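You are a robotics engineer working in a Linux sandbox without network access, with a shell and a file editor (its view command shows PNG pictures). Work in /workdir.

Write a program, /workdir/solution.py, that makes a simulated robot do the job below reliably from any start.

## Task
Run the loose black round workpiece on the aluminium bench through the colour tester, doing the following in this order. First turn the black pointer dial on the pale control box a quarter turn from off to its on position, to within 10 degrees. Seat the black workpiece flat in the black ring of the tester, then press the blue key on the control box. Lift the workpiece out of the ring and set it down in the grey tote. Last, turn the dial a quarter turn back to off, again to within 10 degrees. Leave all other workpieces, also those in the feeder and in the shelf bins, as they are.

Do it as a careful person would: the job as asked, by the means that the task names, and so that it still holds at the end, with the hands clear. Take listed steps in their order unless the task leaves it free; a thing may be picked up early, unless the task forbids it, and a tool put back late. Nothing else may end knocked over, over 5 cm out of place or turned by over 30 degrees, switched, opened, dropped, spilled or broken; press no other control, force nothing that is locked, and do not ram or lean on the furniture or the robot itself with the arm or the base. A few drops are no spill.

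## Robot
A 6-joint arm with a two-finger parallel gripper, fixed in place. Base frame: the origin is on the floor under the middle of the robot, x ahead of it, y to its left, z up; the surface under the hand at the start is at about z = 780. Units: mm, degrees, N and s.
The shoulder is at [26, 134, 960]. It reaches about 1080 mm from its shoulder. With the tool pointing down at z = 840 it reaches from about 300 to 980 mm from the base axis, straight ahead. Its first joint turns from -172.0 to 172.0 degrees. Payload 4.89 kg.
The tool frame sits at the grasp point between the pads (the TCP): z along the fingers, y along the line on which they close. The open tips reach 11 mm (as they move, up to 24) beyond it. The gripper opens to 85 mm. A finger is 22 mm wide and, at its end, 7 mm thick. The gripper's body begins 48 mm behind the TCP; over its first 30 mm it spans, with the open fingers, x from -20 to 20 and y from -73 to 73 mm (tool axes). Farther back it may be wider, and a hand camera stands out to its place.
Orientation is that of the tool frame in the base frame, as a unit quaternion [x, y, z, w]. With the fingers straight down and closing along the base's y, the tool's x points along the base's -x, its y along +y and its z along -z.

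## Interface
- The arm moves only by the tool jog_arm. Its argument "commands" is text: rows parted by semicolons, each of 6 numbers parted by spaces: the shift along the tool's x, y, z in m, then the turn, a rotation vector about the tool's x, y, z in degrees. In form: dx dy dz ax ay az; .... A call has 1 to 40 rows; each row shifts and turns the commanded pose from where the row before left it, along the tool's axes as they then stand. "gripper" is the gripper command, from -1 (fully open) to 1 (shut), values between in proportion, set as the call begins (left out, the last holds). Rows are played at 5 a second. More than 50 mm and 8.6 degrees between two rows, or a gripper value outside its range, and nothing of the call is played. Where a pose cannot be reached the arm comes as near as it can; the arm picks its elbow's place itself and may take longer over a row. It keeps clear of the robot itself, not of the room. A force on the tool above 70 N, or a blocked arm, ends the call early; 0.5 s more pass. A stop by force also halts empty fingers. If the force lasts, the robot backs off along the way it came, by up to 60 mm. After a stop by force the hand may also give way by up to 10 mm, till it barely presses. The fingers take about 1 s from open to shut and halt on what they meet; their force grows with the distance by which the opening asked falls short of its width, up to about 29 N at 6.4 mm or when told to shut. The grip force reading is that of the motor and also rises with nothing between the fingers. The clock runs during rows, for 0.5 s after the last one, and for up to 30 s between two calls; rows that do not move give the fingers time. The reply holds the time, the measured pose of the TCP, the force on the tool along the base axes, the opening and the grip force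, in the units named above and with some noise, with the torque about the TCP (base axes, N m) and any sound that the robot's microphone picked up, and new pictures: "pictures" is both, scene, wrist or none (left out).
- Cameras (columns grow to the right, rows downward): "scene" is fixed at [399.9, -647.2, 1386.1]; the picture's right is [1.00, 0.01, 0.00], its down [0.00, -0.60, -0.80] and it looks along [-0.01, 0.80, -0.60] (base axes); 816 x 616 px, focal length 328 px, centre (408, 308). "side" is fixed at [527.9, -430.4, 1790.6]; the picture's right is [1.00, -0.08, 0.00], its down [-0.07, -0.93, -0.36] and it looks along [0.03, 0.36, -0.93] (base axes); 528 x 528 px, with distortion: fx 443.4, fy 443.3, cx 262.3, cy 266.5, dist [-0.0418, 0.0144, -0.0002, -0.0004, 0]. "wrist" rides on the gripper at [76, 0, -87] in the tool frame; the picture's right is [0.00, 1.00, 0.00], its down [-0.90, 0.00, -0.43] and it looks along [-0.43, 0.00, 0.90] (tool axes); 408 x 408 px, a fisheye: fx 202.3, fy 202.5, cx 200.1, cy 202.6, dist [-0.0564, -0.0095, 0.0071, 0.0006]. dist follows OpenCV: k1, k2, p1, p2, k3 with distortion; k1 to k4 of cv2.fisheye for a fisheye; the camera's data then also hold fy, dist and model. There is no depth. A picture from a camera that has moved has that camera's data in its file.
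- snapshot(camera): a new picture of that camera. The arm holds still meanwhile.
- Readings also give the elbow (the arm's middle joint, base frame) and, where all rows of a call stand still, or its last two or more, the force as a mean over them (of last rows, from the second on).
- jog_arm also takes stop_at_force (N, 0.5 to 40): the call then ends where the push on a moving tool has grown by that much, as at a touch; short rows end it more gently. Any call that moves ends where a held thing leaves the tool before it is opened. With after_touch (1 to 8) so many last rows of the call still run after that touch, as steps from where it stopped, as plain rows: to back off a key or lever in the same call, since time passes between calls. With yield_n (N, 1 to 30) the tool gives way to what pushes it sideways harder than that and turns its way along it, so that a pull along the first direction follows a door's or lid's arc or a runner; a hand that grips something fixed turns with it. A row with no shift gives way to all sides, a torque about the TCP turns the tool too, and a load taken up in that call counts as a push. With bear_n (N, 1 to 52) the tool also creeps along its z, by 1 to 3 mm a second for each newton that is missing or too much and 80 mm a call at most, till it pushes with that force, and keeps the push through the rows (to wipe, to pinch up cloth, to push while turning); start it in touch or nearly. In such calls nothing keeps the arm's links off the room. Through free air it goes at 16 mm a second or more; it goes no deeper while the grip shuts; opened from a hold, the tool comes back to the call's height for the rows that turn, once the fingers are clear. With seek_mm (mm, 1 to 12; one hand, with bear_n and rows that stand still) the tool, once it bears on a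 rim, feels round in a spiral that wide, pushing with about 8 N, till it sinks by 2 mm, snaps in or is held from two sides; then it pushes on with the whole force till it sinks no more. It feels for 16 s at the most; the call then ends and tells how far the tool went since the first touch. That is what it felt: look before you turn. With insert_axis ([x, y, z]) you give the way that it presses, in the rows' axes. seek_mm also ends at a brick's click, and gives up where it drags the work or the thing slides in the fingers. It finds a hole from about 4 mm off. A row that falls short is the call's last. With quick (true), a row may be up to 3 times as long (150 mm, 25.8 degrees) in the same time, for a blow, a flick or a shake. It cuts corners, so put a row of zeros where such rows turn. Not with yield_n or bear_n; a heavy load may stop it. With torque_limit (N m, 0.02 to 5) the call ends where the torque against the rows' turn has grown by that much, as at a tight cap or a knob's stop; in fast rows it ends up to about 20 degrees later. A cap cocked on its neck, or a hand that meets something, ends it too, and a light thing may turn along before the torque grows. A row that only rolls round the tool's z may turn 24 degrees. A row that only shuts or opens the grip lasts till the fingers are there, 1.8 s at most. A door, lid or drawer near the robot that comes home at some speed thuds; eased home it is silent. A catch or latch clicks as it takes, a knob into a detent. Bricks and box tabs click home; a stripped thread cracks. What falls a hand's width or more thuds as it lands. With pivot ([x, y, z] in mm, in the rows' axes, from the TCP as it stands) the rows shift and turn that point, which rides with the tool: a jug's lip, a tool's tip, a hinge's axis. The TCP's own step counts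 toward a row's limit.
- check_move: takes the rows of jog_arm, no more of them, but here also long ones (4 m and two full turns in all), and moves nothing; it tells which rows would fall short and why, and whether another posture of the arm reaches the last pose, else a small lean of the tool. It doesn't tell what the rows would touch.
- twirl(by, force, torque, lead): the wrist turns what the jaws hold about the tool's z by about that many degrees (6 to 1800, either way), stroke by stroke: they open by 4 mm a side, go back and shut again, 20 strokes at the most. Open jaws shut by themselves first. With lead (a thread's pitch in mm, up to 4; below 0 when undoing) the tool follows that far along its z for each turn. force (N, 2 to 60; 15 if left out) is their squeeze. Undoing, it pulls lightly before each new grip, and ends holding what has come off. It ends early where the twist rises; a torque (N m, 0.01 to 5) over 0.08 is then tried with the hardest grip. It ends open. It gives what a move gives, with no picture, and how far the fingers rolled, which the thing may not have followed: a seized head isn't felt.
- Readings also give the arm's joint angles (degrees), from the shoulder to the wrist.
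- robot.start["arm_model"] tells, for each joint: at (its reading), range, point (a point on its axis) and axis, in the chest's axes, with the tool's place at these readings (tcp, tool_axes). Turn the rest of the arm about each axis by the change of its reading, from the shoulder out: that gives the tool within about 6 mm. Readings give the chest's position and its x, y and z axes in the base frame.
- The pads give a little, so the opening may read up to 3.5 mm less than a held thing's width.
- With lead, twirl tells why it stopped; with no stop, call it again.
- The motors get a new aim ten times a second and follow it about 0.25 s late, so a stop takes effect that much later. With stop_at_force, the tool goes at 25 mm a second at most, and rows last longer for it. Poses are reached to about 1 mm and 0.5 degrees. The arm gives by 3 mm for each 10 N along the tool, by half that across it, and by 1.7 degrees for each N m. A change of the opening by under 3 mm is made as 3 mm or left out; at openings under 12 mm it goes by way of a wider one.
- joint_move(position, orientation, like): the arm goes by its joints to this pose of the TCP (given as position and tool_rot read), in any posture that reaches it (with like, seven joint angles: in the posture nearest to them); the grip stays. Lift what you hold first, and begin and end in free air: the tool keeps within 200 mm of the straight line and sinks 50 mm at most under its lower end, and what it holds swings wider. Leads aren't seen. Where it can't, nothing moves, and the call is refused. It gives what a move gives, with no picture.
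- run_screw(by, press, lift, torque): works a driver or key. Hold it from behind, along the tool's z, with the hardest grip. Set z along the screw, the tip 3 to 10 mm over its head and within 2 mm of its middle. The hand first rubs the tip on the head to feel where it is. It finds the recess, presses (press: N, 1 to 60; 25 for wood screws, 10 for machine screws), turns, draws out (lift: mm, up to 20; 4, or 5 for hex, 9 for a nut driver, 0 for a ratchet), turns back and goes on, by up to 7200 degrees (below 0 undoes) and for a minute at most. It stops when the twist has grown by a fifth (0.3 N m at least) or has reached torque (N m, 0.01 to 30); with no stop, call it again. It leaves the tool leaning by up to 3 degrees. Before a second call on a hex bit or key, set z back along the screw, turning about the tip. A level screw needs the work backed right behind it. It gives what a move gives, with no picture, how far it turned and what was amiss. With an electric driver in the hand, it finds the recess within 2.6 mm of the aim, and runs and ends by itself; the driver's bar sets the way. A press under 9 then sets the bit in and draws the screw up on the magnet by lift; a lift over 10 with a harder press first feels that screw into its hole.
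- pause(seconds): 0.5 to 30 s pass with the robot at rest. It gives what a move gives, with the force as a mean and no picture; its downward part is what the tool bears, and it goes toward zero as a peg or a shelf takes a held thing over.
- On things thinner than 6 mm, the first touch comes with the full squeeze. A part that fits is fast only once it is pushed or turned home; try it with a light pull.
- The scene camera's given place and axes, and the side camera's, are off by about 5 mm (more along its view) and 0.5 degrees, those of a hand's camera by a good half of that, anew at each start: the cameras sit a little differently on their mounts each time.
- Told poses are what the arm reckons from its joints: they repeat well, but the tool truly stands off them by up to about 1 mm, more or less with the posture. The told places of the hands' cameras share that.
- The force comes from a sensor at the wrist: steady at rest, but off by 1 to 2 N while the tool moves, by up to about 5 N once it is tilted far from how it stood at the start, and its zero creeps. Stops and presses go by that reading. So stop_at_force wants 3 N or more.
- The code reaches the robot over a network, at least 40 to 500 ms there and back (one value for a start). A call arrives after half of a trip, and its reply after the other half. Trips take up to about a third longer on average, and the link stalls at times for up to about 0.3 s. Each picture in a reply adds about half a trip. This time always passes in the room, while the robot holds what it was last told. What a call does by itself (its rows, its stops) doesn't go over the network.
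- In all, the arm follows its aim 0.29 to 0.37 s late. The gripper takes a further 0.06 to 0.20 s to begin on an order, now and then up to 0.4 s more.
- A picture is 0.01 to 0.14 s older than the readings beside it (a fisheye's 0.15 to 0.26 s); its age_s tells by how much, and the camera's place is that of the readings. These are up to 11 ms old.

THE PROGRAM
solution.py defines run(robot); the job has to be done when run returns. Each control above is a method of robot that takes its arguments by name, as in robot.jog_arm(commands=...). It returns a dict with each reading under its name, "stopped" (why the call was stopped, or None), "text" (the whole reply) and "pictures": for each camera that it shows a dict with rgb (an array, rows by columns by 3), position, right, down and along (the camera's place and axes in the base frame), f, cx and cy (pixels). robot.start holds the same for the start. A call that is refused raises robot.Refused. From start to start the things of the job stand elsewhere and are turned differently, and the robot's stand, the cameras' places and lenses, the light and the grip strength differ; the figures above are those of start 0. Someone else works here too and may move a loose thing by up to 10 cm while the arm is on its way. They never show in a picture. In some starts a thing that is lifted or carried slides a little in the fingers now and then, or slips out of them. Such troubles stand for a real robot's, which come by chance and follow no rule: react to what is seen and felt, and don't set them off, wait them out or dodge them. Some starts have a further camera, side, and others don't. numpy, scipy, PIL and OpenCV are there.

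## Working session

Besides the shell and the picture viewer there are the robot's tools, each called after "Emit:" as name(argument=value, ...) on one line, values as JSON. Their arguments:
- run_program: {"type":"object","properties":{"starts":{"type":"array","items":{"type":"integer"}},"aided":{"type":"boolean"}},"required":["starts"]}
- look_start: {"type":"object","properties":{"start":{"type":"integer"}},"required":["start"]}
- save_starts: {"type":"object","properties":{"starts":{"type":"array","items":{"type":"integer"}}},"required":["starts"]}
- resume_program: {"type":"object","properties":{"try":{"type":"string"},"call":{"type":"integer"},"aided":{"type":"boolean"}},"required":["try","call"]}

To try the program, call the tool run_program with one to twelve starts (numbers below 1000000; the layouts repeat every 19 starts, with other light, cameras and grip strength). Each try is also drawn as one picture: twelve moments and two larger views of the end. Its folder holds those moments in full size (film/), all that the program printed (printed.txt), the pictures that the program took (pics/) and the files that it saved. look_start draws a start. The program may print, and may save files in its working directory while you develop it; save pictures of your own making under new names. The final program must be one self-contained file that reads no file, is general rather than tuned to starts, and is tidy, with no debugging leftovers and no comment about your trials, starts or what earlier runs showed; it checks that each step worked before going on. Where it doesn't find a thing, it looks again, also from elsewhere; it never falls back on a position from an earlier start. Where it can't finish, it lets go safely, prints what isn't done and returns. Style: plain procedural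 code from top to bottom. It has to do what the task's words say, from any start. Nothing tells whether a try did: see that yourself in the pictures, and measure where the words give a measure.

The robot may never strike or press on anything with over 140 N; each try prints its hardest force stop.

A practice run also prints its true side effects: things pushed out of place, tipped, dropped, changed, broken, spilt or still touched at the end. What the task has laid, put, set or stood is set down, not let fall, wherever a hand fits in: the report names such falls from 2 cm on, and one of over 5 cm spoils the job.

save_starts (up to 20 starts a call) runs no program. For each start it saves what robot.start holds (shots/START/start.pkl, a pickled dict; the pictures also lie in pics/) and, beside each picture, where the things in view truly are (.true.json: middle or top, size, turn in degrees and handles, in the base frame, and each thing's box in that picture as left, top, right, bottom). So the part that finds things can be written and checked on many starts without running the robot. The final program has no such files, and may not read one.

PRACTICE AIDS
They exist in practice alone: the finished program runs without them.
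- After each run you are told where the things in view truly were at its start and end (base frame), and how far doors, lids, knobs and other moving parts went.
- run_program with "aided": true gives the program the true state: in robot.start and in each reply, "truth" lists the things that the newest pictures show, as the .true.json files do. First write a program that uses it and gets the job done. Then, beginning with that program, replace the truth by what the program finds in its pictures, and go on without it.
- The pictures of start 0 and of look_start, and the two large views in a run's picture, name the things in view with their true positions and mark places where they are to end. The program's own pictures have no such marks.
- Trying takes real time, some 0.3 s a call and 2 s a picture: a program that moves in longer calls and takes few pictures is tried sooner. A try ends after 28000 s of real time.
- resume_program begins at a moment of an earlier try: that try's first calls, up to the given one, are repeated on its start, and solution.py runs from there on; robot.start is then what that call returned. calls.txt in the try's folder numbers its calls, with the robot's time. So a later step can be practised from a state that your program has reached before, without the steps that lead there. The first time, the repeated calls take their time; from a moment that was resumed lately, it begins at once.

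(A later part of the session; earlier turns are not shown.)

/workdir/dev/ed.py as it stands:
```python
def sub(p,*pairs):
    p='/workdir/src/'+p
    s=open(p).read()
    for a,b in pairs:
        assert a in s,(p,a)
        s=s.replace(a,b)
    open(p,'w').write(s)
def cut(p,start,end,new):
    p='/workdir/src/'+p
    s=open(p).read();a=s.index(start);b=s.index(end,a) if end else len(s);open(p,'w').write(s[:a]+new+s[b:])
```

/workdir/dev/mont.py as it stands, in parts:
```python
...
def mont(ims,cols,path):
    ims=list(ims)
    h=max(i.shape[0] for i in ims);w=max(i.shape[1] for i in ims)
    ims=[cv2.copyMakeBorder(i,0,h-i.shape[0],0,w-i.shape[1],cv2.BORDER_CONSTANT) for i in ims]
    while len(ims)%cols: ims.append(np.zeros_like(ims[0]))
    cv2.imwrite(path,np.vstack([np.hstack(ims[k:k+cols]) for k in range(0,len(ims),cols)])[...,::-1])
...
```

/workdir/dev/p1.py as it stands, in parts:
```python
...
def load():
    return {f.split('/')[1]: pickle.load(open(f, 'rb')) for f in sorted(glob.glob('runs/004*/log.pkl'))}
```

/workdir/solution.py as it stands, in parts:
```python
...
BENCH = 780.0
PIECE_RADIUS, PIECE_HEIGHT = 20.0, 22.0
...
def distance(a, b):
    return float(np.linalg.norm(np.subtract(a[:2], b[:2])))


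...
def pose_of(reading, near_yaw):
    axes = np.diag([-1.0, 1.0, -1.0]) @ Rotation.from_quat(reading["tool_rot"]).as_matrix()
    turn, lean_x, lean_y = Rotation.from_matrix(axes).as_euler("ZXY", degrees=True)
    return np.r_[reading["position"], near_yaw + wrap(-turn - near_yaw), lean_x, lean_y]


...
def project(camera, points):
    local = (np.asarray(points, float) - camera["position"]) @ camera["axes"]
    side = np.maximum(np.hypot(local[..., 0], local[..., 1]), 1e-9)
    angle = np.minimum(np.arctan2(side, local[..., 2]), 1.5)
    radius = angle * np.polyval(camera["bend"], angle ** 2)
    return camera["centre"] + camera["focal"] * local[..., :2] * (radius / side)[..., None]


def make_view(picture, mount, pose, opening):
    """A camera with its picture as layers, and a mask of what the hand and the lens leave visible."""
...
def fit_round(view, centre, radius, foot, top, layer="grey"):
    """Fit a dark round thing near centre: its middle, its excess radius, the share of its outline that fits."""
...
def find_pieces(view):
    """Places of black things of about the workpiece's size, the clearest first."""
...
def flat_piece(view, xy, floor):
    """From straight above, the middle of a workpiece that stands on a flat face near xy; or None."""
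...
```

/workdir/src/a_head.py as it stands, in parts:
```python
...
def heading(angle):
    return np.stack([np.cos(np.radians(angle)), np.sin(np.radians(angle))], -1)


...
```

```bash
cd /workdir && cat solution.py | sed -n 420,990p
```

```text
def flat_piece(view, xy, floor):
    """From straight above, the middle of a workpiece that stands on a flat face near xy; or None."""
    centre, excess, share = fit_round(view, xy, PIECE_RADIUS, floor, floor + PIECE_HEIGHT)
    points, normals = outline(view, centre, PIECE_RADIUS, floor, floor + PIECE_HEIGHT)
    inside, outside = sample(view, "light", np.array([points - 4 * normals, points + 4 * normals]),
                             floor + PIECE_HEIGHT / 2)
    distinct = share + min(np.percentile(outside - inside, 25), 0.3) > 0.83
    return centre if distinct and -2 < excess < 2.5 and is_dark(view, centre, floor + PIECE_HEIGHT, 11.0) else None


def piece_on_edge(view, xy, floor):
    """From straight above, the middle of a workpiece on its edge and the heading of its axis; or None."""
    z, fits = floor + 1.4 * PIECE_RADIUS, []
    for axis in np.arange(0, 180, 3.0):
        patch = xy + grid((0, 0), 45.0, 1.0) @ frame(axis)
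        light, sides = sample(view, "light", patch, z), []
        for way, half, length in ((0, 11, 35), (1, 19, 19)):
            slope = ndimage.gaussian_filter1d(light, 1.5, axis=way, order=1)
            slope = ndimage.uniform_filter1d(slope, length, axis=1 - way)
            sides += [np.roll(slope, -half, way), -np.roll(slope, half, way)]
        score = np.min(sides, axis=0)[27:-27, 27:-27]
        cell = np.unravel_index(score.argmax(), score.shape)
        fits.append((score[cell], patch[27:-27, 27:-27][cell], axis))
    score, middle, axis = max(fits, key=lambda fit: fit[0])
    inside, wide = [sample(view, "light", middle + grid((0, 0), 1.0, 0.1) * half @ frame(axis), z)
                    for half in ([9, 17], [30, 40])]
    mostly, throughout = np.median(wide) - np.percentile(inside, [25, 90])
    return (middle, axis) if throughout > 0.3 and score > 0.1 * mostly else None


def measure_piece(view, guess):
    """From close by, the foot of an upright workpiece near guess, its range told by its size; or None."""
    eye, half = view["position"], np.array([0, 0, PIECE_HEIGHT / 2])
    for offset in ((0, 0, 0), (0, 0, -8), (7, 0, 0), (-7, 0, 0), (0, 7, 0), (0, -7, 0)):
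        foot = guess + offset
        for _ in range(3):
            centre, excess, share = fit_round(view, foot, PIECE_RADIUS, foot[2], foot[2] + PIECE_HEIGHT)
            scale = PIECE_RADIUS / (PIECE_RADIUS + np.clip(excess + EDGE_BLUR, -3, 3))
            foot = eye + (np.r_[centre, foot[2]] + half - eye) * scale - half
        if share > 0.8 and np.linalg.norm(foot - guess) < 18:
            return foot
    return None


def piece_at_ring(view, ring, sensor):
    """The middle of a workpiece that lies in or on the ring, or None; the view is from straight above."""
    xy = grid(ring, 70.0, 1.0)
    light = sample(view, "light", xy, RING_TOP)
    on_ring = np.abs(np.linalg.norm(xy - ring, axis=2) - (RING_INNER + RING_OUTER) / 2) < 5.5
    bright = ~on_ring & ((xy - ring) @ heading(sensor) < RING_OUTER)
    dark = light < 0.6 * np.median(light[on_ring]) + 0.4 * np.median(light[bright])
    disc = np.linalg.norm(grid((0, 0), RING_INNER, 1.0), axis=2) < RING_INNER
    score = cv2.filter2D(np.where(dark, 1.0, -1.0) * bright, -1, disc / disc.sum())
    return xy[np.unravel_index(score.argmax(), score.shape)] if score.max() > 0.3 else None


def clutter(view, foot, yaw):
    """The share of the ground under the open fingertips that does not look like its surroundings."""
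    tip = grid((0.0, PIECE_OPENING / 2 + 6), 8.0, 1.0) * [1.8, 1]
    xy, z = foot[:2] + np.vstack([tip, -tip]) @ frame(yaw), foot[2] + TIP_LIFT
    usual = np.median(sample(view, "light", grid(foot, 60.0, 4.0), z))
    return float(np.mean((sample(view, "light", xy, z) < usual - 0.4) | (sample(view, "colour", xy, z) > 0.4)))


# ---------------------------------------------------------------- moving

def take_reading(job, reading):
    joints = reading["joint angles"]
    job.reading, job.pose = reading, pose_of(reading, joints[0] - joints[-1])


def holding(job):
    return job.shut and abs(job.reading["grip_width"] - job.width) < 3.5 and not dropped(job)


def dropped(job):
    return "left the tool" in (job.reading["stopped"] or "")


def rows_between(start, end, step, turn):
    """Rows of jog_arm from one pose to another, each of at most step mm and turn degrees."""
    count = max(np.linalg.norm(end[:3] - start[:3]) / step, np.abs(end[3:] - start[3:]).sum() / turn)
    poses, rows = np.linspace(start, end, 2 + int(count)), []
    for here, there in zip(poses, poses[1:]):
        into_tool = tool_axes(here).T
        rotation = Rotation.from_matrix(into_tool @ tool_axes(there)).as_rotvec(degrees=True)
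        rows.append(np.r_[into_tool @ (there[:3] - here[:3]) / 1000, rotation])
    return rows


def play(job, rows, **options):
    """Play rows, and tell whether they ran to their end."""
    for first in range(0, len(rows), 40):
        commands = "; ".join(" ".join(f"{value:.6f}" for value in row) for row in rows[first:first + 40])
        take_reading(job, job.robot.jog_arm(commands=commands, **options))
        if job.reading["stopped"]:
            return False
    return True


def move(job, *poses, step=45.0, turn=8.0, **limits):
    """Go straight from pose to pose; False if one of the limits or a dropped load ended the move.

    Rows are relative, so the commanded pose is kept in job.aim and eased towards the measured one.
    """
    way = [job.aim, *poses]
    rows = [row for start, end in zip(way, way[1:]) for row in rows_between(start, end, step, turn)]
    arrived = play(job, rows + [np.zeros(6)], **limits)
    job.aim = 0.7 * way[-1] + 0.3 * job.pose if arrived else job.pose
    if not (arrived or limits or dropped(job)):
        raise RuntimeError(f"the arm was held up ({job.reading['stopped']})")
    return arrived


def travel(job, goal, step=45.0):
    """Go to a pose by way of a height that clears everything on the bench."""
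    up, over = [drawn_back(pose, max(pose[2], TRAVEL)) for pose in (job.aim, goal)]
    way = np.linspace(up, over, 2 + int(distance(up, over) / (3 * step)))
    return move(job, *map(within_reach, way), goal, step=step)


def set_opening(job, width):
    job.shut = width == 0
    play(job, [np.zeros(6)], gripper=1 - 2 * width / FULL_OPENING)


def look(job):
    picture = job.robot.snapshot(camera="wrist")["pictures"]["wrist"]
    return make_view(picture, job.mount, job.pose, job.reading["grip_width"])


def look_from(job, pose):
    travel(job, within_reach(pose))
    return look(job)


def solids(job):
    """The tall things on the bench as boxes: middle, heading, half sizes and top."""
    boxes = [(job.key + 25 * heading(job.axis), job.axis, (125, 60), PANEL_TOP + 38),
             (job.ring + 88 * heading(job.sensor), job.sensor, (40, 35), SENSOR_TOP)]
    for side in range(4):
        angle = job.tote[2] + 90 * side
        middle = job.tote[:2] + (TOTE_HALF[side % 2] - 8) * heading(angle)
        boxes.append((middle, angle, (8, TOTE_HALF[1 - side % 2]), TOTE_RIM))
    return boxes


def gap_to_solids(job, points):
    gaps = [np.c_[np.abs((points[:, :2] - middle) @ frame(angle).T) - half, points[:, 2] - top].max(1).min()
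            for middle, angle, half, top in solids(job)]
    return float(min(gaps))


def clearance(job, poses):
    """The least gap between the tall things and the hand, the camera's line of sight and a held workpiece."""
    load = [[(-PIECE_RADIUS, PIECE_RADIUS)] * 2 + [(10, 30)]] if job.shut else []
    sight = np.linspace([CAMERA_ASIDE, 0, -87], [0, 0, 20], 20)
    hand = np.vstack([sight] + [box_points(box) for box in hand_boxes(PIECE_OPENING) + load])
    return min(gap_to_solids(job, pose[:3] + hand @ tool_axes(pose).T) for pose in poses)


def floor_at(job, xy):
    inside = np.abs(frame(job.tote[2]) @ (xy[:2] - job.tote[:2])) < TOTE_HALF - RIM_WIDTH
    return TOTE_FLOOR if inside.all() else BENCH


# ---------------------------------------------------------------- searching

def lookouts(job, near=None):
    """Views to search in: from over the likely place, if there is one, then from all along the bench."""
    if near is not None:
        for turn in (0, -90):
            yield look_from(job, camera_over(near, OVERLOOK, bearing(near) + turn))
    for radius, height, angles, leans in LOOKOUTS:
        for angle, lean in itertools.product(angles, leans):
            yield look_from(job, pose_at(ARM_AXIS + radius * heading(angle), BENCH + height, angle, (0, lean)))


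def sight_keys(job, key, axis):
    """Pixels of the blue and the green key, as seen with the hand turned several ways."""
    sightings = []
    for along, z, turn in ((80, 105, 80), (50, 105, 0), (30, 105, -90), (KEY_TO_DIAL, 65, 0)):
        xy = key + along * heading(axis)
        view = look_from(job, pose_at(xy, PANEL_TOP + z, easy_yaw(xy, axis + 90, 180) + turn))
        panel = find_panel(view)
        if panel is None:
            continue
        key, axis = panel
        for number in (0, 1):
            guess = key + number * KEY_TO_GREEN * heading(axis)
            centre, excess, share = fit_round(view, guess, KEY_RADIUS, PANEL_TOP, KEY_TOP, "red")
            if share > 0.7 and abs(excess) < 2.5:
                sightings.append((view["picture"], number, project(view, np.r_[centre, KEY_TOP])))
    return sightings


def keys_misfit(unknowns, sightings):
    mount, keys = unknowns[:6], unknowns[6:].reshape(2, 2)
    misses = [(project(mounted(picture, mount), np.r_[keys[number], KEY_TOP]) - pixel) / 0.3
              for picture, number, pixel in sightings]
    return np.r_[np.ravel(misses), mount[:3] / 2.5, mount[3:] / 0.3]


def locate_panel(job):
    """Find the control box; its keys also tell how the hand camera sits on its mount."""
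    for view in lookouts(job):
        panel = find_panel(view)
        sightings = sight_keys(job, *panel) if panel else []
        if len(sightings) < 6:
            continue
        fit = least_squares(keys_misfit, np.r_[job.mount, panel[0], panel[0]], args=(sightings,))
        if np.abs(fit.fun[:-6]).max() < 5:
            job.mount, job.key, job.axis = fit.x[:6], fit.x[6:8], angle_of(fit.x[8:] - fit.x[6:8])
            job.dial = job.key + KEY_TO_DIAL * heading(job.axis)
            return
    raise RuntimeError("the control box was not found")


def look_at_tester(job):
    return look_from(job, camera_over(job.ring, SENSOR_TOP + 52, easy_yaw(job.ring, job.sensor)))


def locate_tester(job):
    """Find the ring and the side of it on which the sensor housing stands."""
    for view in lookouts(job):
        ring = find_ring(view)
        if ring is None:
            continue
        view = look_from(job, camera_over(ring, TRAVEL, easy_yaw(ring, angle_of(job.dial - ring))))
        job.ring = find_ring(view)
        if job.ring is None:
            continue
        job.sensor = sensor_heading(view, job.ring)
        job.ring, excess, share = fit_round(look_at_tester(job), job.ring, RING_OUTER, NEST_FLOOR, RING_TOP)
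        if share > 0.75 and abs(excess) < 1.5:
            return
    raise RuntimeError("the tester's ring was not found")


def locate_tote(job):
    """Find the tote's middle and the heading of its long side, and confirm them from straight above."""
    for view in lookouts(job):
        tote, share = find_tote(view)
        if share < 0.5:
            continue
        view = look_from(job, camera_over(tote, TOTE_RIM + 170, easy_yaw(tote, tote[2] + 90, 180)))
        found, share = find_tote(view, tote)
        if share > 0.6 and distance(found, tote) < 30:
            job.tote = found
            return
    raise RuntimeError("the tote was not found")


def touches_ring(job, xy):
    return distance(xy, job.ring) < RING_OUTER + PIECE_RADIUS + 5


def on_open_bench(job, xy):
    """Whether xy is in reach, off the devices and on the free part of the bench, which has no feeder or bin."""
    place, from_key = pose_at(xy, BENCH, 0), frame(job.axis) @ (xy - job.key)
    return (distance(within_reach(place), place) < 50 and gap_to_solids(job, place[None, :3]) > 0
            and (from_key > FREE_BENCH[0]).all() and (from_key < FREE_BENCH[1]).all())


def inspect_place(job, xy):
    """Look straight down on xy. If the workpiece is there: its foot, its axis if on edge, and the view."""
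    view, floor = look_from(job, camera_over(xy, OVERLOOK, bearing(xy))), floor_at(job, xy)
    centre = flat_piece(view, xy, floor)
    if centre is not None:
        return np.r_[centre, floor], None, view
    fallen = piece_on_edge(view, xy, floor) if job.hold is not None else None
    return fallen and (np.r_[fallen[0], floor], fallen[1], view)


def locate_piece(job):
    """Find the loose black workpiece; the answer is that of inspect_place."""
    if job.piece is not None and distance(job.piece, job.ring) < 100:
        view = look_at_tester(job)
        xy = piece_at_ring(view, job.ring, job.sensor)
        if xy is not None and touches_ring(job, xy):
            return np.r_[xy, NEST_FLOOR], None, view
    ruled_out = [job.ring]
    for view in lookouts(job, job.piece):
        for xy in [xy for xy in find_pieces(view) if on_open_bench(job, xy)][:3]:
            if min(distance(xy, place) for place in ruled_out) < 8:
                continue
            found = inspect_place(job, xy)
            if found:
                return found
            ruled_out.append(xy)
    raise RuntimeError("the black workpiece was not found")


# ---------------------------------------------------------------- handling the workpiece

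def grasp_pose(foot, yaw, lean):
    """The pose in which the fingers close on a workpiece; they may lean in the plane of their pads."""
    lift = TIP_LIFT + FINGER_HALF_WIDTH * abs(np.sin(np.radians(lean)))
    return pose_with([0, 0, tip_length(2 * PIECE_RADIUS)], foot + [0, 0, lift], [yaw, 0, lean])


def askew(edge, yaw):
    """How far fingers at this yaw are from closing squarely on the workpiece's round side."""
    return 0.0 if edge is None else abs(wrap(yaw - edge, 180))


def plan_grasp(job, view, foot, edge, liked):
    """The grasp near a liked yaw that keeps the hand off the tall things and the fingertips off the small."""
    if distance(foot, job.ring) < 10:
        return grasp_pose(foot, easy_yaw(foot, job.sensor), 0.0)
    yaws, options = (liked if edge is None else edge) + np.arange(0, 360, 15), []
    for yaw, lean in itertools.product(easy_yaw(foot, yaws), (0.0, -10.0, 10.0, -20.0, 20.0)):
        pose = grasp_pose(foot, yaw, lean)
        strain = distance(within_reach(pose), pose) + 10 * max(0, abs(yaw - bearing(foot)) - WRIST_TURN)
        tightness = np.interp(clearance(job, [pose]), [-10, 2, 20], [100, 18, 0])
        options.append((strain + tightness + 30 * clutter(view, foot, yaw)
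                        + min(askew(edge, yaw), 12) + 0.3 * abs(lean) + 0.03 * abs(yaw - liked), pose))
    return min(options, key=lambda option: option[0])[1]


def reach_round(job, grasp, foot):
    """Feel the way down to the grasp, and tell whether the workpiece is seen between the fingers."""
    travel(job, within_reach(drawn_back(grasp, TRAVEL)))
    if not move(job, grasp, step=4.0, stop_at_force=6):
        if job.pose[2] > grasp[2] + 12:
            return False
        move(job, drawn_back(job.aim, job.aim[2] + 3))
    return is_dark(look(job), foot, foot[2] + PIECE_HEIGHT / 2, 12.0)


def pick_up(job):
    """Grip the workpiece as it stands on a flat face, unless it is in the hand already."""
    if holding(job):
        return
    for turn in (0, 0, 0, 60, -60, 90, -90, 0):
        set_opening(job, PIECE_OPENING)
        if job.aim[2] < BENCH + 90:
            move(job, drawn_back(job.aim, BENCH + 90))
        job.piece, edge, view = locate_piece(job)
        grasp = plan_grasp(job, view, job.piece, edge, easy_yaw(job.piece, job.sensor + turn))
        if not reach_round(job, grasp, job.piece):
            continue
        set_opening(job, 0)
        square = askew(edge, grasp[3]) < 5
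        job.width = 2 * PIECE_RADIUS if square else max(job.reading["grip_width"], PIECE_HEIGHT)
        if holding(job):
            job.hold, job.lean = tool_axes(job.pose).T @ (job.piece - job.pose[:3]) * [1, 0, 1], grasp[4:]
            if edge is None:
                return
            lay_aside(job, tip=square)
    raise RuntimeError("the workpiece could not be gripped")


def held_foot(job):
    return job.pose[:3] + tool_axes(job.pose) @ job.hold


def still_held(job):
    """Whether the workpiece is in the hand; it is last known to be under the hand either way."""
    job.piece = held_foot(job)
    return holding(job)


def load_pose(job, xy, z, yaw):
    """The pose that brings the foot of the held workpiece to xy and z, upright."""
    return pose_with(job.hold, np.r_[xy[:2], z], [yaw, *job.lean])


def carry(job, xy, yaw):
    """Carry the workpiece to xy: low over the bench where a way is free, else over everything."""
    goal = load_pose(job, xy, LOW_CARRY, yaw)
    start = drawn_back(job.aim, goal[2])
    margin = min(15.0, clearance(job, [start]) - 3, clearance(job, [goal]) - 3)
    for aside in (0, 60, -60, 120, -120, 180, -180):
        via = np.r_[(start[:2] + goal[:2]) / 2 + aside * heading(angle_of(goal - start) + 90), start[2:]]
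        way = np.vstack([np.linspace(start, via, 15), np.linspace(via, goal, 15)])
        if clearance(job, way) > max(margin, 3) and distance(within_reach(via), via) < 1:
            if move(job, start, step=10.0):
                move(job, via, goal, step=25.0)
            break
    else:
        travel(job, goal, step=25.0)
    return still_held(job)


def check_hold(job):
    """See where the workpiece sits in the fingers now."""
    foot = measure_piece(look(job), held_foot(job))
    if foot is not None:
        job.hold = tool_axes(job.pose).T @ (foot - job.pose[:3])


def set_down(job, xy, floor, yaw, tolerance):
    """Lower the workpiece until it touches, and let go if that is at the floor's height."""
    near = load_pose(job, xy, floor + 22, yaw)
    if (move(job, np.r_[near[:2], job.aim[2], near[3:]], step=20.0)
            and move(job, near, step=10.0, stop_at_force=8)):
        move(job, load_pose(job, xy, floor - 10, yaw), step=2.0, stop_at_force=6)
    if not (still_held(job) and job.reading["stopped"] and job.piece[2] - floor < tolerance):
        return False
    set_opening(job, PIECE_OPENING)
    return True


def beside_ring(job):
    return job.ring + 130 * heading(job.axis + 90)


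def lay_aside(job, tip):
    """Set the workpiece down on open bench; with tip, leaning so that it falls from its edge on to a face."""
    spot, yaw = beside_ring(job), easy_yaw(job.ring, job.sensor)
    if carry(job, spot, yaw):
        if tip:
            job.lean = np.array([0, job.lean[1] + (45 if job.lean[1] <= 0 else -45)])
        set_down(job, spot, BENCH, yaw, 15.0)


def is_seated(job, view):
    xy = piece_at_ring(view, job.ring, job.sensor)
    return xy is not None and distance(xy, job.ring) < 4


# ---------------------------------------------------------------- the steps

def turn_dial(job, start, goal):
    """Turn the dial from one position to the other, until its pointer is seen to be there."""
    midway = job.axis + (start + goal) / 2
    yaw = easy_yaw(job.dial, midway, 180) + (start - goal) / 2
    for _ in range(ATTEMPTS):
        set_opening(job, FULL_OPENING)
        view = look_from(job, pose_at(job.dial, DIAL_TOP + 45, yaw))
        dial, _, share = fit_round(view, job.dial, DIAL_RADIUS, PANEL_TOP, DIAL_BASE_TOP)
        pointer = pointer_angle(view, dial)
        if share < 0.6 or pointer is None or abs(wrap(pointer - midway)) > 60:
            yaw = easy_yaw(job.dial, yaw + 50, 180)
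            continue
        turn = wrap(job.axis + goal - pointer)
        if abs(turn) < 5:
            return
        yaw = easy_yaw(dial, midway, 180) + wrap(pointer - midway)
        grip = pose_at(dial, DIAL_BASE_TOP + 3.5 + tip_length(DIAL_BAR), yaw)
        set_opening(job, DIAL_OPENING)
        move(job, drawn_back(grip, DIAL_TOP + 35))
        if move(job, grip, step=4.0, stop_at_force=6):
            set_opening(job, 0)
            if abs(job.reading["grip_width"] - DIAL_BAR) < 5:
                move(job, job.aim + [0, 0, 0, turn, 0, 0], turn=5.0, torque_limit=0.6)
            set_opening(job, DIAL_OPENING)
        move(job, drawn_back(job.aim, DIAL_TOP + 45))
        yaw = job.aim[3]
    raise RuntimeError("the dial was not seen to reach its position")


def seat_piece(job):
    """Seat the workpiece in the ring; return the view that shows it there."""
    spot, yaw = beside_ring(job), easy_yaw(job.ring, job.sensor)
    for _ in range(ATTEMPTS):
        pick_up(job)
        if not carry(job, spot, yaw):
            continue
        check_hold(job)
        if set_down(job, job.ring, NEST_FLOOR, yaw, 3.0):
            view = look_at_tester(job)
            if is_seated(job, view):
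                return view
        elif holding(job):
            lay_aside(job, tip=False)
    raise RuntimeError("the workpiece would not seat in the ring")


def press_key(job, force):
    """Press the blue key with an edge of the shut fingertips, which are wider than it; tell whether it clicked."""
    yaw = easy_yaw(job.key, job.axis, 180)
    ahead, aside = frame(yaw) @ heading(angle_of(job.key - ARM_AXIS))
    low_edge = [FINGER_HALF_WIDTH * ahead, -FINGER_THICKNESS * aside, tip_length(0)]
    touch = pose_with(low_edge, np.r_[job.key, KEY_TOP], [yaw, -KEY_LEAN * aside, -KEY_LEAN * ahead])
    above = drawn_back(touch, touch[2] + 45)
    set_opening(job, 0)
    travel(job, above)
    move(job, drawn_back(touch, touch[2] + 12))
    move(job, drawn_back(touch, touch[2] - 8), step=2.0, stop_at_force=force)
    clicked = "click" in str(job.reading.get("heard"))
    move(job, above)
    set_opening(job, PIECE_OPENING)
    return clicked


def test_piece(job, before):
    """Press the key until the tester's lamp lights; where glare hides the lamp, the last press's click must do."""
    unlit, seated = lamp_brightness(before, job.ring, job.sensor), True
    for attempt in range(3):
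        if attempt == 2 or not seated:
            seat_piece(job)
        clicked = press_key(job, 9 + 2 * attempt)
        view = look_at_tester(job)
        if lamp_brightness(view, job.ring, job.sensor) > unlit + 0.15:
            return
        seated = is_seated(job, view)
    if not (clicked and seated):
        raise RuntimeError("the tester was not seen or heard to answer the key")


def put_in_tote(job):
    """Set the workpiece down on the tote's floor, until it is seen to stand there."""
    for _ in range(ATTEMPTS):
        pick_up(job)
        if distance(job.piece, job.ring) < 60 and not carry(job, beside_ring(job), job.aim[3]):
            continue
        travel(job, pose_at(job.tote, TRAVEL, easy_yaw(job.tote, job.tote[2], 180), job.lean), step=25.0)
        if not still_held(job):
            continue
        tote, share = fit_tote(look(job), job.tote)
        if share > 0.45:
            job.tote = tote
        else:
            locate_tote(job)
        yaw = easy_yaw(job.tote, job.tote[2], 180)
        spots = [job.tote[:2] + shift * heading(yaw) for shift in (20, 0, 40, -20, -40)]
        spot = max(spots, key=lambda xy: min(10, clearance(job, [load_pose(job, xy, TOTE_FLOOR, yaw)])))
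        if set_down(job, spot, TOTE_FLOOR, yaw, 15.0):
            foot = (inspect_place(job, spot) or locate_piece(job))[0]
            if foot[2] == TOTE_FLOOR:
                return
        elif holding(job):
            locate_tote(job)
    raise RuntimeError("the workpiece was not seen to stand in the tote")


def withdraw(job):
    """Set down whatever is still held, then take the open hand up and clear."""
    if holding(job):
        lay_aside(job, tip=False)
    if job.shut:
        set_opening(job, min(job.reading["grip_width"] + 16, FULL_OPENING))
    travel(job, within_reach(pose_at(job.aim, max(job.aim[2], OVERLOOK), job.aim[3])))


def run(robot):
    job = SimpleNamespace(robot=robot, mount=np.zeros(6), piece=None, hold=None, width=2 * PIECE_RADIUS, shut=False)
    take_reading(job, robot.start)
    job.aim = job.pose
    to_do = ["turn the dial on", "seat the workpiece", "press the blue key",
             "set the workpiece in the tote", "turn the dial off"]
    try:
        locate_panel(job)
        locate_tester(job)
        locate_tote(job)
        turn_dial(job, DIAL_OFF, DIAL_ON)
        to_do.remove("turn the dial on")
        seated = seat_piece(job)
        to_do.remove("seat the workpiece")
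        test_piece(job, seated)
        to_do.remove("press the blue key")
        put_in_tote(job)
        to_do.remove("set the workpiece in the tote")
    except (RuntimeError, robot.Refused) as trouble:
        print(f"Stopped: {trouble}.")
    try:
        withdraw(job)
        if "turn the dial on" not in to_do:     # the tester is not left switched on, whatever else failed
            turn_dial(job, DIAL_ON, DIAL_OFF)
            to_do.remove("turn the dial off")
            withdraw(job)
    except (RuntimeError, robot.Refused) as trouble:
        print(f"Stopped: {trouble}.")
    if to_do:
        print(f"Not done: {', '.join(to_do)}.")
```

```bash
cd /workdir && ls runs | tail -8; ls runs/023* | head -40; d=$(ls -d runs/*/*40104* 2>/dev/null | head -1); echo $d; ls $d; ls $d/pics; cat $d/calls.txt | cut -c1-160 | head -80
```

```text
023_start40112
023_start40113
023_start40114
023_start40115
023_start40116
023_start40117
023_start40118
023_start40119
runs/023_start40111:
calls.txt
film
film.png
pics
printed.txt
solution.py

runs/023_start40112:
calls.txt
film
film.png
pics
printed.txt
solution.py

runs/023_start40113:
calls.txt
film
film.png
pics
printed.txt
solution.py

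runs/023_start40114:
calls.txt
film
film.png
pics
printed.txt
solution.py

runs/023_start40115:
calls.txt
film
film.png
pics
printed.txt
solution.py


__pycache__
dev
mk.sh
pics
rep.py
runs
shots
solution.py
src
start0
summ.py
vls: cannot access '/pics': No such file or directory
cat: /calls.txt: No such file or directory
```

```bash
cd /workdir && d=$(ls -d runs/*40104* | head -1); echo $d; ls $d $d/pics; cat $d/calls.txt | cut -c1-140 | head -70; ls dev v | head -80
```

```text
runs/022_start40104
runs/022_start40104:
calls.txt
film
film.png
pics
printed.txt
solution.py

runs/022_start40104/pics:
000_scene.json
000_scene.png
000_side.json
000_side.png
000_wrist.json
000_wrist.png
002_wrist.json
002_wrist.png
005_wrist.json
005_wrist.png
007_wrist.json
007_wrist.png
010_wrist.json
010_wrist.png
012_wrist.json
012_wrist.png
015_wrist.json
015_wrist.png
017_wrist.json
017_wrist.png
020_wrist.json
020_wrist.png
022_wrist.json
022_wrist.png
025_wrist.json
025_wrist.png
027_wrist.json
027_wrist.png
030_wrist.json
030_wrist.png
034_wrist.json
034_wrist.png
046_wrist.json
046_wrist.png
050_wrist.json
050_wrist.png
053_wrist.json
053_wrist.png
056_wrist.json
056_wrist.png
058_wrist.json
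058_wrist.png
061_wrist.json
061_wrist.png
063_wrist.json
063_wrist.png
068_wrist.json
068_wrist.png
073_wrist.json
073_wrist.png
080_wrist.json
080_wrist.png
090_wrist.json
090_wrist.png
093_wrist.json
093_wrist.png
098_wrist.json
098_wrist.png
104_wrist.json
104_wrist.png
111_wrist.json
111_wrist.png
116_wrist.json
116_wrist.png
127_wrist.json
127_wrist.png
1 3.1 s jog_arm
2 3.1 s snapshot
3 7.9 s jog_arm
4 8.0 s snapshot
5 11.4 s jog_arm
6 11.5 s snapshot
7 15.5 s jog_arm
8 15.5 s snapshot
9 19.6 s jog_arm
10 19.7 s snapshot
11 23.3 s jog_arm
12 23.4 s snapshot
13 26.9 s jog_arm
14 27.0 s snapshot
15 30.5 s jog_arm
16 30.5 s snapshot
17 34.7 s jog_arm
18 34.8 s snapshot
19 36.7 s jog_arm
20 36.8 s snapshot
21 40.1 s jog_arm
22 40.2 s snapshot
23 44.0 s jog_arm
24 44.1 s snapshot
25 45.9 s jog_arm
26 49.1 s jog_arm
27 49.2 s snapshot
28 51.0 s jog_arm
29 52.0 s jog_arm
30 54.1 s jog_arm
31 55.4 s jog_arm
32 60.0 s jog_arm
33 61.7 s jog_arm
34 62.9 s jog_arm
35 64.5 s jog_arm
36 66.4 s jog_arm
37 66.5 s snapshot
38 67.8 s jog_arm
39 71.1 s jog_arm
40 71.1 s snapshot
41 74.7 s jog_arm
42 74.8 s snapshot
43 79.7 s jog_arm
44 79.8 s snapshot
45 83.5 s jog_arm
46 83.6 s snapshot
47 87.9 s jog_arm
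48 88.0 s snapshot
49 91.0 s jog_arm
50 91.1 s snapshot
51 96.3 s jog_arm
52 105.0 s jog_arm
53 105.1 s snapshot
54 106.6 s jog_arm
55 108.3 s jog_arm
56 112.8 s jog_arm
57 112.9 s snapshot
58 115.2 s jog_arm
59 116.3 s jog_arm
60 119.7 s jog_arm
61 121.0 s jog_arm
62 123.4 s jog_arm
63 123.5 s snapshot
64 125.2 s jog_arm
65 128.1 s jog_arm
66 129.2 s jog_arm
67 132.3 s jog_arm
68 133.5 s jog_arm
69 135.2 s jog_arm
70 138.1 s jog_arm
dev:
base.py
cam.py
drops.py
drops2.py
e1.py
e2.py
e3.py
ed.py
edge.py
harness.py
keytest.py
mont.py
mounts.pkl
off.py
outer.py
outer2.py
p1.py
survey.py
t1.py
t10.py
t11.py
t12.py
t13.py
t14.py
t15.py
t16.py
t17.py
t18.py
t19.py
t2.py
t20.py
t3.py
t4.py
t5.py
t6.py
t7.py
t8.py
t9.py
totes.pkl

v:
m.png
m2.png
rows.pkl
sc0.png
sc1.png
sc2.png
sc3.png
sc4.png
sd.png
t7.txt
w.png
```

```bash
cd /workdir && cat dev/off.py | head -60; cat dev/mont.py; python3 - <<'E'
import cv2, numpy as np, json
d='runs/022_start40104/pics/'
ims=[]
for n in ['050','053','056','058','061','063','068','073']:
    im=cv2.imread(d+n+'_wrist.png'); cv2.putText(im,n,(5,20),0,0.7,(0,255,255),2); ims.append(im)
    j=json.load(open(d+n+'_wrist.json')); print(n,j['position'])
m=np.vstack([np.hstack(ims[:4]),np.hstack(ims[4:])]); cv2.imwrite('v/m.png',m)
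E
```

```text
import pickle,glob,sys,time,os,json
exec(open('/workdir/src/a_head.py').read()+open('/workdir/src/b_see.py').read())
np.set_printoptions(precision=1,suppress=True,linewidth=200)
M=pickle.load(open('dev/mounts.pkl','rb'))
def truth(r, name): return [t for t in r['truth'] if t['name'] == name]
def V(r,m=np.zeros(6)):
    rd=r.get('reading',r)
    return make_view(r['pictures']['wrist'],m,pose_of(rd,0),rd['grip_width'])
def logs():
    for f in sorted(glob.glob('runs/004*/log.pkl')):
        n=f.split('/')[1];yield n[9:],dict(pickle.load(open(f,'rb'))),M[n]
def starts(ids):
    for i in ids:
        s=pickle.load(open(f'shots/{i}/start.pkl','rb'));s['truth']=json.load(open(f'shots/{i}/pics/000_wrist.true.json'))['things'];yield i,s
sys.path.insert(0,'/workdir/dev');from mont import mont,lab
def pics(run): return pickle.load(open(f'/workdir/runs/{run}/pics.pkl','rb'))
def PV(p,m=None): return make_view(p['picture'],p['mount'] if m is None else m,p['pose'],p['opening'])
def dots(im,v,xy,z,c=(0,255,0)):
    for u in project(v,np.c_[xy,np.full(len(xy),z)]): cv2.circle(im,(int(round(u[0])),int(round(u[1]))),1,c,-1)
    return im
import pickle,sys,cv2,numpy as np
def mont(ims,cols,path):
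    ims=list(ims)
    h=max(i.shape[0] for i in ims);w=max(i.shape[1] for i in ims)
    ims=[cv2.copyMakeBorder(i,0,h-i.shape[0],0,w-i.shape[1],cv2.BORDER_CONSTANT) for i in ims]
    while len(ims)%cols: ims.append(np.zeros_like(ims[0]))
    cv2.imwrite(path,np.vstack([np.hstack(ims[k:k+cols]) for k in range(0,len(ims),cols)])[...,::-1])
def lab(im,t):
    im=np.ascontiguousarray(im).copy();cv2.putText(im,str(t),(3,14),0,0.5,(255,255,0),1);return im
if __name__=='__main__':
    L=pickle.load(open(sys.argv[1],'rb'))
    ims=[lab(r['pictures']['wrist']['rgb'],t) for t,r in L if 'wrist' in r['pictures']]
    mont(ims,4,'v/m.png')
050 [398.9, -156.0, 1234.0]
053 [279.9, 144.0, 1119.1]
056 [704.1, -410.2, 1121.0]
058 [315.3, -340.6, 1119.0]
061 [421.2, 97.7, 1235.1]
063 [275.5, 152.3, 1119.9]
068 [330.7, 205.3, 893.9]
073 [647.7, 17.2, 931.9]
```

View /workdir/v/m.png

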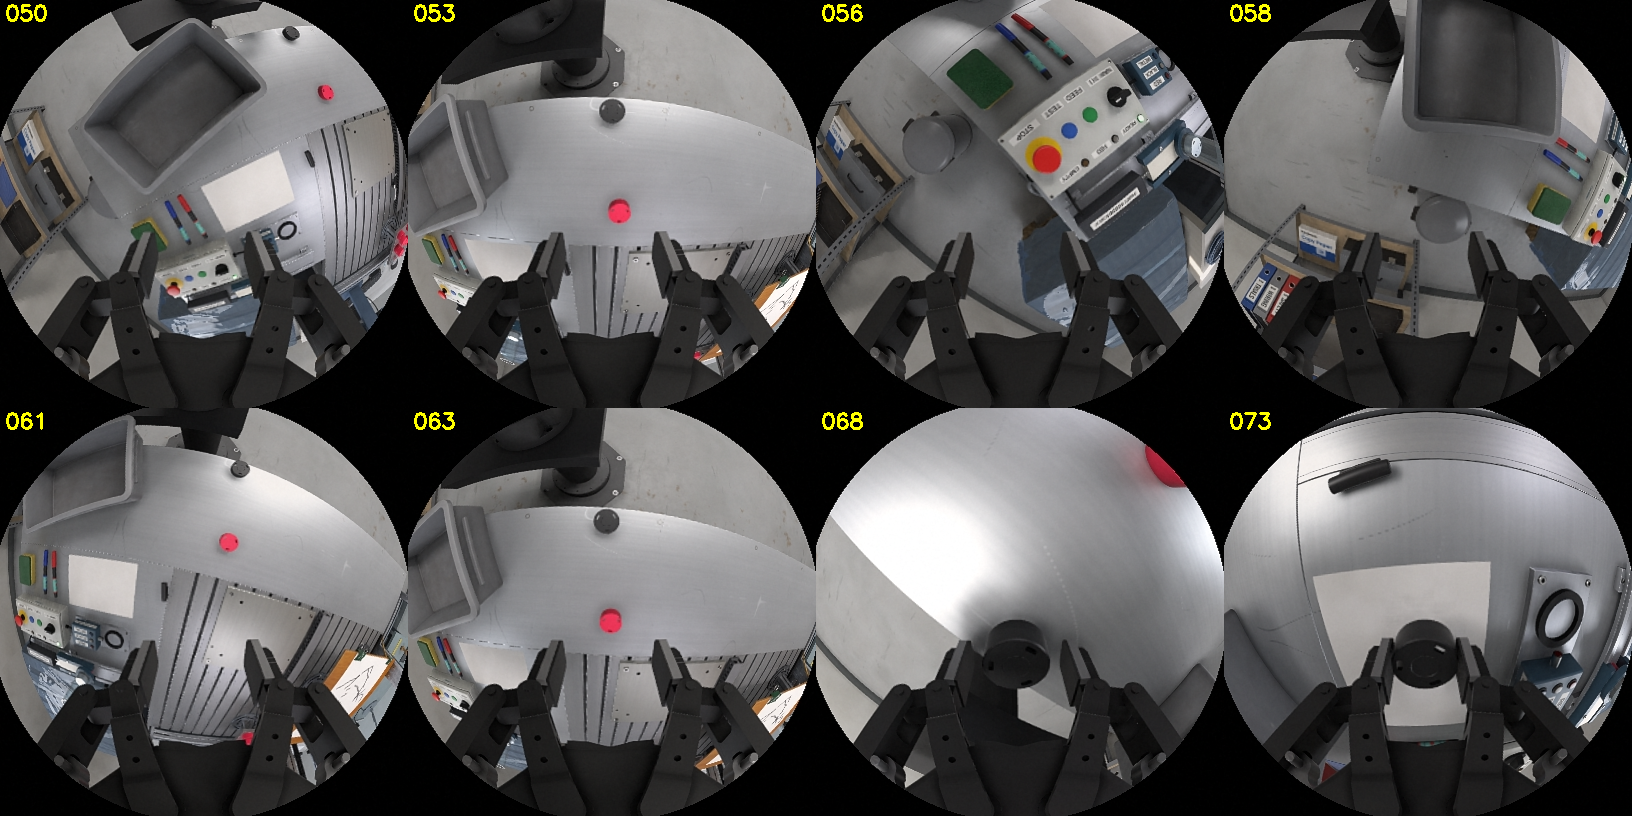

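```bash
cd /workdir && cat runs/022_start40104/pics/053_wrist.json; cat > dev/t21.py <<'E'
import sys; sys.path.insert(0,'/workdir')
from solution import *
import json
np.set_printoptions(precision=1,suppress=True,linewidth=200)
def load(d,n,opening=56):
    j=json.load(open(f'{d}/pics/{n}_wrist.json'))
    p={k:(np.array(v) if isinstance(v,list) else v) for k,v in j.items()}
    p['rgb']=cv2.imread(f'{d}/pics/{n}_wrist.png')[...,::-1].copy()
    C=np.stack([p['right'],p['down'],p['along']],1)
    T=np.array([[0,1,0],[-0.9,0,-0.43],[-0.43,0,0.9]]).T
    T=Rotation.from_matrix(T).as_matrix()
    R=Rotation.from_matrix(C@T.T)
    pos=p['position']-R.as_matrix()@[76,0,-87]
    pose=pose_of({'tool_rot':R.as_quat(),'position':pos},0)
    return make_view(p,np.zeros(6),pose,opening)
if __name__=='__main__':
    d='runs/022_start40104'
    V={n:load(d,n) for n in ['050','053','056','058','061','063']}
    for n,v in V.items():
        print(n,v['position'],[x for x in find_pieces(v)][:4])
    for n in ['053','063']:
        v=V[n]; xy=v['position'][:2]
        c,e,s=fit_round(v,xy,PIECE_RADIUS,BENCH,BENCH+22)
        print(n,xy,c,e,s,flat_piece(v,xy,BENCH))
E
python3 dev/t21.py
```

```text
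{"position": [279.9, 144.0, 1119.1], "right": [-0.0429, 0.9991, 0.002], "down": [0.9026, 0.038, 0.4288], "along": [0.4283, 0.0203, -0.9034], "f": 202.3, "cx": 200.1, "cy": 202.6, "fy": 202.5, "dist": [-0.0564, -0.0095, 0.0071, 0.0006], "model": "fisheye", "age_s": 0.249}050 [ 398.9 -156.  1234. ] [array([834.6, 473.8]), array([275.3, 141.3]), array([ 510.7, -682.4]), array([ 819.6, -281.7])]
053 [ 279.9  144.  1119.1] [array([274.3, 150. ]), array([ 624. , -287.7]), array([194.7,  79.8]), array([231.4,  61.8])]
056 [ 704.1 -410.2 1121. ] [array([ 764.3, -177.1]), array([ 779.6, -247.7]), array([ 561.1, -693.9]), array([ 614.8, -682. ])]
058 [ 315.3 -340.6 1119. ] [array([ 356., -631.]), array([  33.7, -726.9]), array([ 445.3, -722.6]), array([ 314.4, -333.5])]
061 [ 421.2   97.7 1235.1] [array([273.8, 148.4]), array([ 823.3, -321.7]), array([ 956.1, -471.2]), array([570.5, 488.4])]
063 [ 275.5  152.3 1119.9] [array([274.8, 149.4]), array([ 625.3, -288.3]), array([ 241.1, -154.3]), array([200.1,  91.2])]
053 [279.9 144. ] [274.3 150. ] -0.022023575913808956 1.0 [274.3 150. ]
063 [275.5 152.3] [274.8 149.4] 0.027861569030374414 1.0 [274.8 149.4]
```

```bash
cd /workdir && cat > dev/t22.py <<'E'
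exec(open('/workdir/dev/t21.py').read().split("if __name__")[0])
d='runs/022_start40104'
v=load(d,'053'); true=np.array([274.3,150.])
for g in ([275.3,141.3],[278,140]): print(g, flat_piece(v,np.array(g,float),BENCH))
for r in (4,6,7,8,9,10,12,15):
    print(r, sum(flat_piece(v,true+r*heading(a),BENCH) is not None for a in range(0,360,30)),'of 12')
import time;t=time.process_time();find_pieces(v);print(time.process_time()-t)
E
python3 dev/t22.py; grep -n "def inspect_place" -A 10 src/d_find.py; cat mk.sh
```

```text
[275.3, 141.3] [274.3 150. ]
[278, 140] None
4 12 of 12
6 12 of 12
7 12 of 12
8 12 of 12
9 12 of 12
10 11 of 12
12 1 of 12
15 0 of 12
0.472774389
99:def inspect_place(job, xy):
100-    """Look straight down on xy. If the workpiece is there: its foot, its axis if on edge, and the view."""
101-    view, floor = look_from(job, camera_over(xy, OVERLOOK, bearing(xy))), floor_at(job, xy)
102-    centre = flat_piece(view, xy, floor)
103-    if centre is not None:
104-        return np.r_[centre, floor], None, view
105-    fallen = piece_on_edge(view, xy, floor) if job.hold is not None else None
106-    return fallen and (np.r_[fallen[0], floor], fallen[1], view)
107-
108-
109-def locate_piece(job):
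#!/bin/sh
cd /workdir
cat src/*.py | python3 -c "import sys;sys.stdout.write(sys.stdin.read().rstrip('\n')+'\n')" > solution.py
for f in "$@"; do cat dev/$f.py >> solution.py; done
python3 -m py_compile solution.py && wc -l solution.py
```

```bash
cd /workdir && cp solution.py dev/final_b305.py && python3 - <<'E'
exec(open('/workdir/dev/ed.py').read())
sub('src/d_find.py',('''    centre = flat_piece(view, xy, floor)
    if centre is not None:
        return np.r_[centre, floor], None, view
    fallen''','''    for guess in [xy] + [place for place in find_pieces(view) if distance(place, xy) < 30]:
        centre = flat_piece(view, guess, floor)
        if centre is not None:
            return np.r_[centre, floor], None, view
    fallen'''))
E
./mk.sh; diff dev/final_b305.py solution.py
cat > dev/t23.py <<'E'
exec(open('/workdir/dev/t21.py').read().split("if __name__")[0])
import glob,os
sys.path.insert(0,'/workdir/dev');from mont import mont,lab
extra=[];n=0;both=0
for f in sorted(glob.glob('runs/0[12]*/pics/*_wrist.json')):
    j=json.load(open(f))
    if not (1116<j['position'][2]<1126 and j['along'][2]<-0.88): continue
    d=os.path.dirname(os.path.dirname(f)); k=os.path.basename(f)[:3]
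    v=load(d,k); xy=v['position'][:2]; n+=1
    first=flat_piece(v,xy,BENCH)
    if first is not None: both+=1; continue
    for g in [p for p in find_pieces(v) if distance(p,xy)<30]:
        c=flat_piece(v,g,BENCH)
        if c is not None:
            u=project(v,np.r_[c,BENCH+11]).astype(int); im=v['picture']['rgb'].copy()
            im=cv2.copyMakeBorder(im,60,60,60,60,cv2.BORDER_CONSTANT)[u[1]:u[1]+120,u[0]:u[0]+120]
            extra.append(lab(cv2.resize(im,(200,200)),d[5:8]+' '+d[14:]+' '+k)); print(d,k,round(distance(c,xy),1)); break
print(n,'overhead looks',both,'accepted at the guess',len(extra),'accepted in addition')
if extra: mont(extra,7,'v/m.png')
E
time python3 dev/t23.py
```

```text
986 solution.py
runs/010_start10 106 28.4
runs/010_start7 074 28.8
runs/012_start10 262 19.7
runs/013_start8 072 17.5
404 overhead looks 192 accepted at the guess 4 accepted in additionTraceback (most recent call last):
  File "<stdin>", line 2, in <module>
  File "<string>", line 3, in sub
FileNotFoundError: [Errno 2] No such file or directory: '/workdir/src/src/d_find.py'

real	1m27.311s
user	1m28.594s
sys	0m10.131s
```

```bash
cd /workdir && python3 - <<'E'
exec(open('/workdir/dev/ed.py').read())
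sub('d_find.py',('''    centre = flat_piece(view, xy, floor)
    if centre is not None:
        return np.r_[centre, floor], None, view
    fallen''','''    for guess in [xy] + [place for place in find_pieces(view) if distance(place, xy) < 30]:
        centre = flat_piece(view, guess, floor)
        if centre is not None:
            return np.r_[centre, floor], None, view
    fallen'''))
E
./mk.sh; diff dev/final_b305.py solution.py
```

```text
987 solution.py
687,689c687,690
<     centre = flat_piece(view, xy, floor)
<     if centre is not None:
<         return np.r_[centre, floor], None, view
---
>     for guess in [xy] + [place for place in find_pieces(view) if distance(place, xy) < 30]:
>         centre = flat_piece(view, guess, floor)
>         if centre is not None:
>             return np.r_[centre, floor], None, view
```

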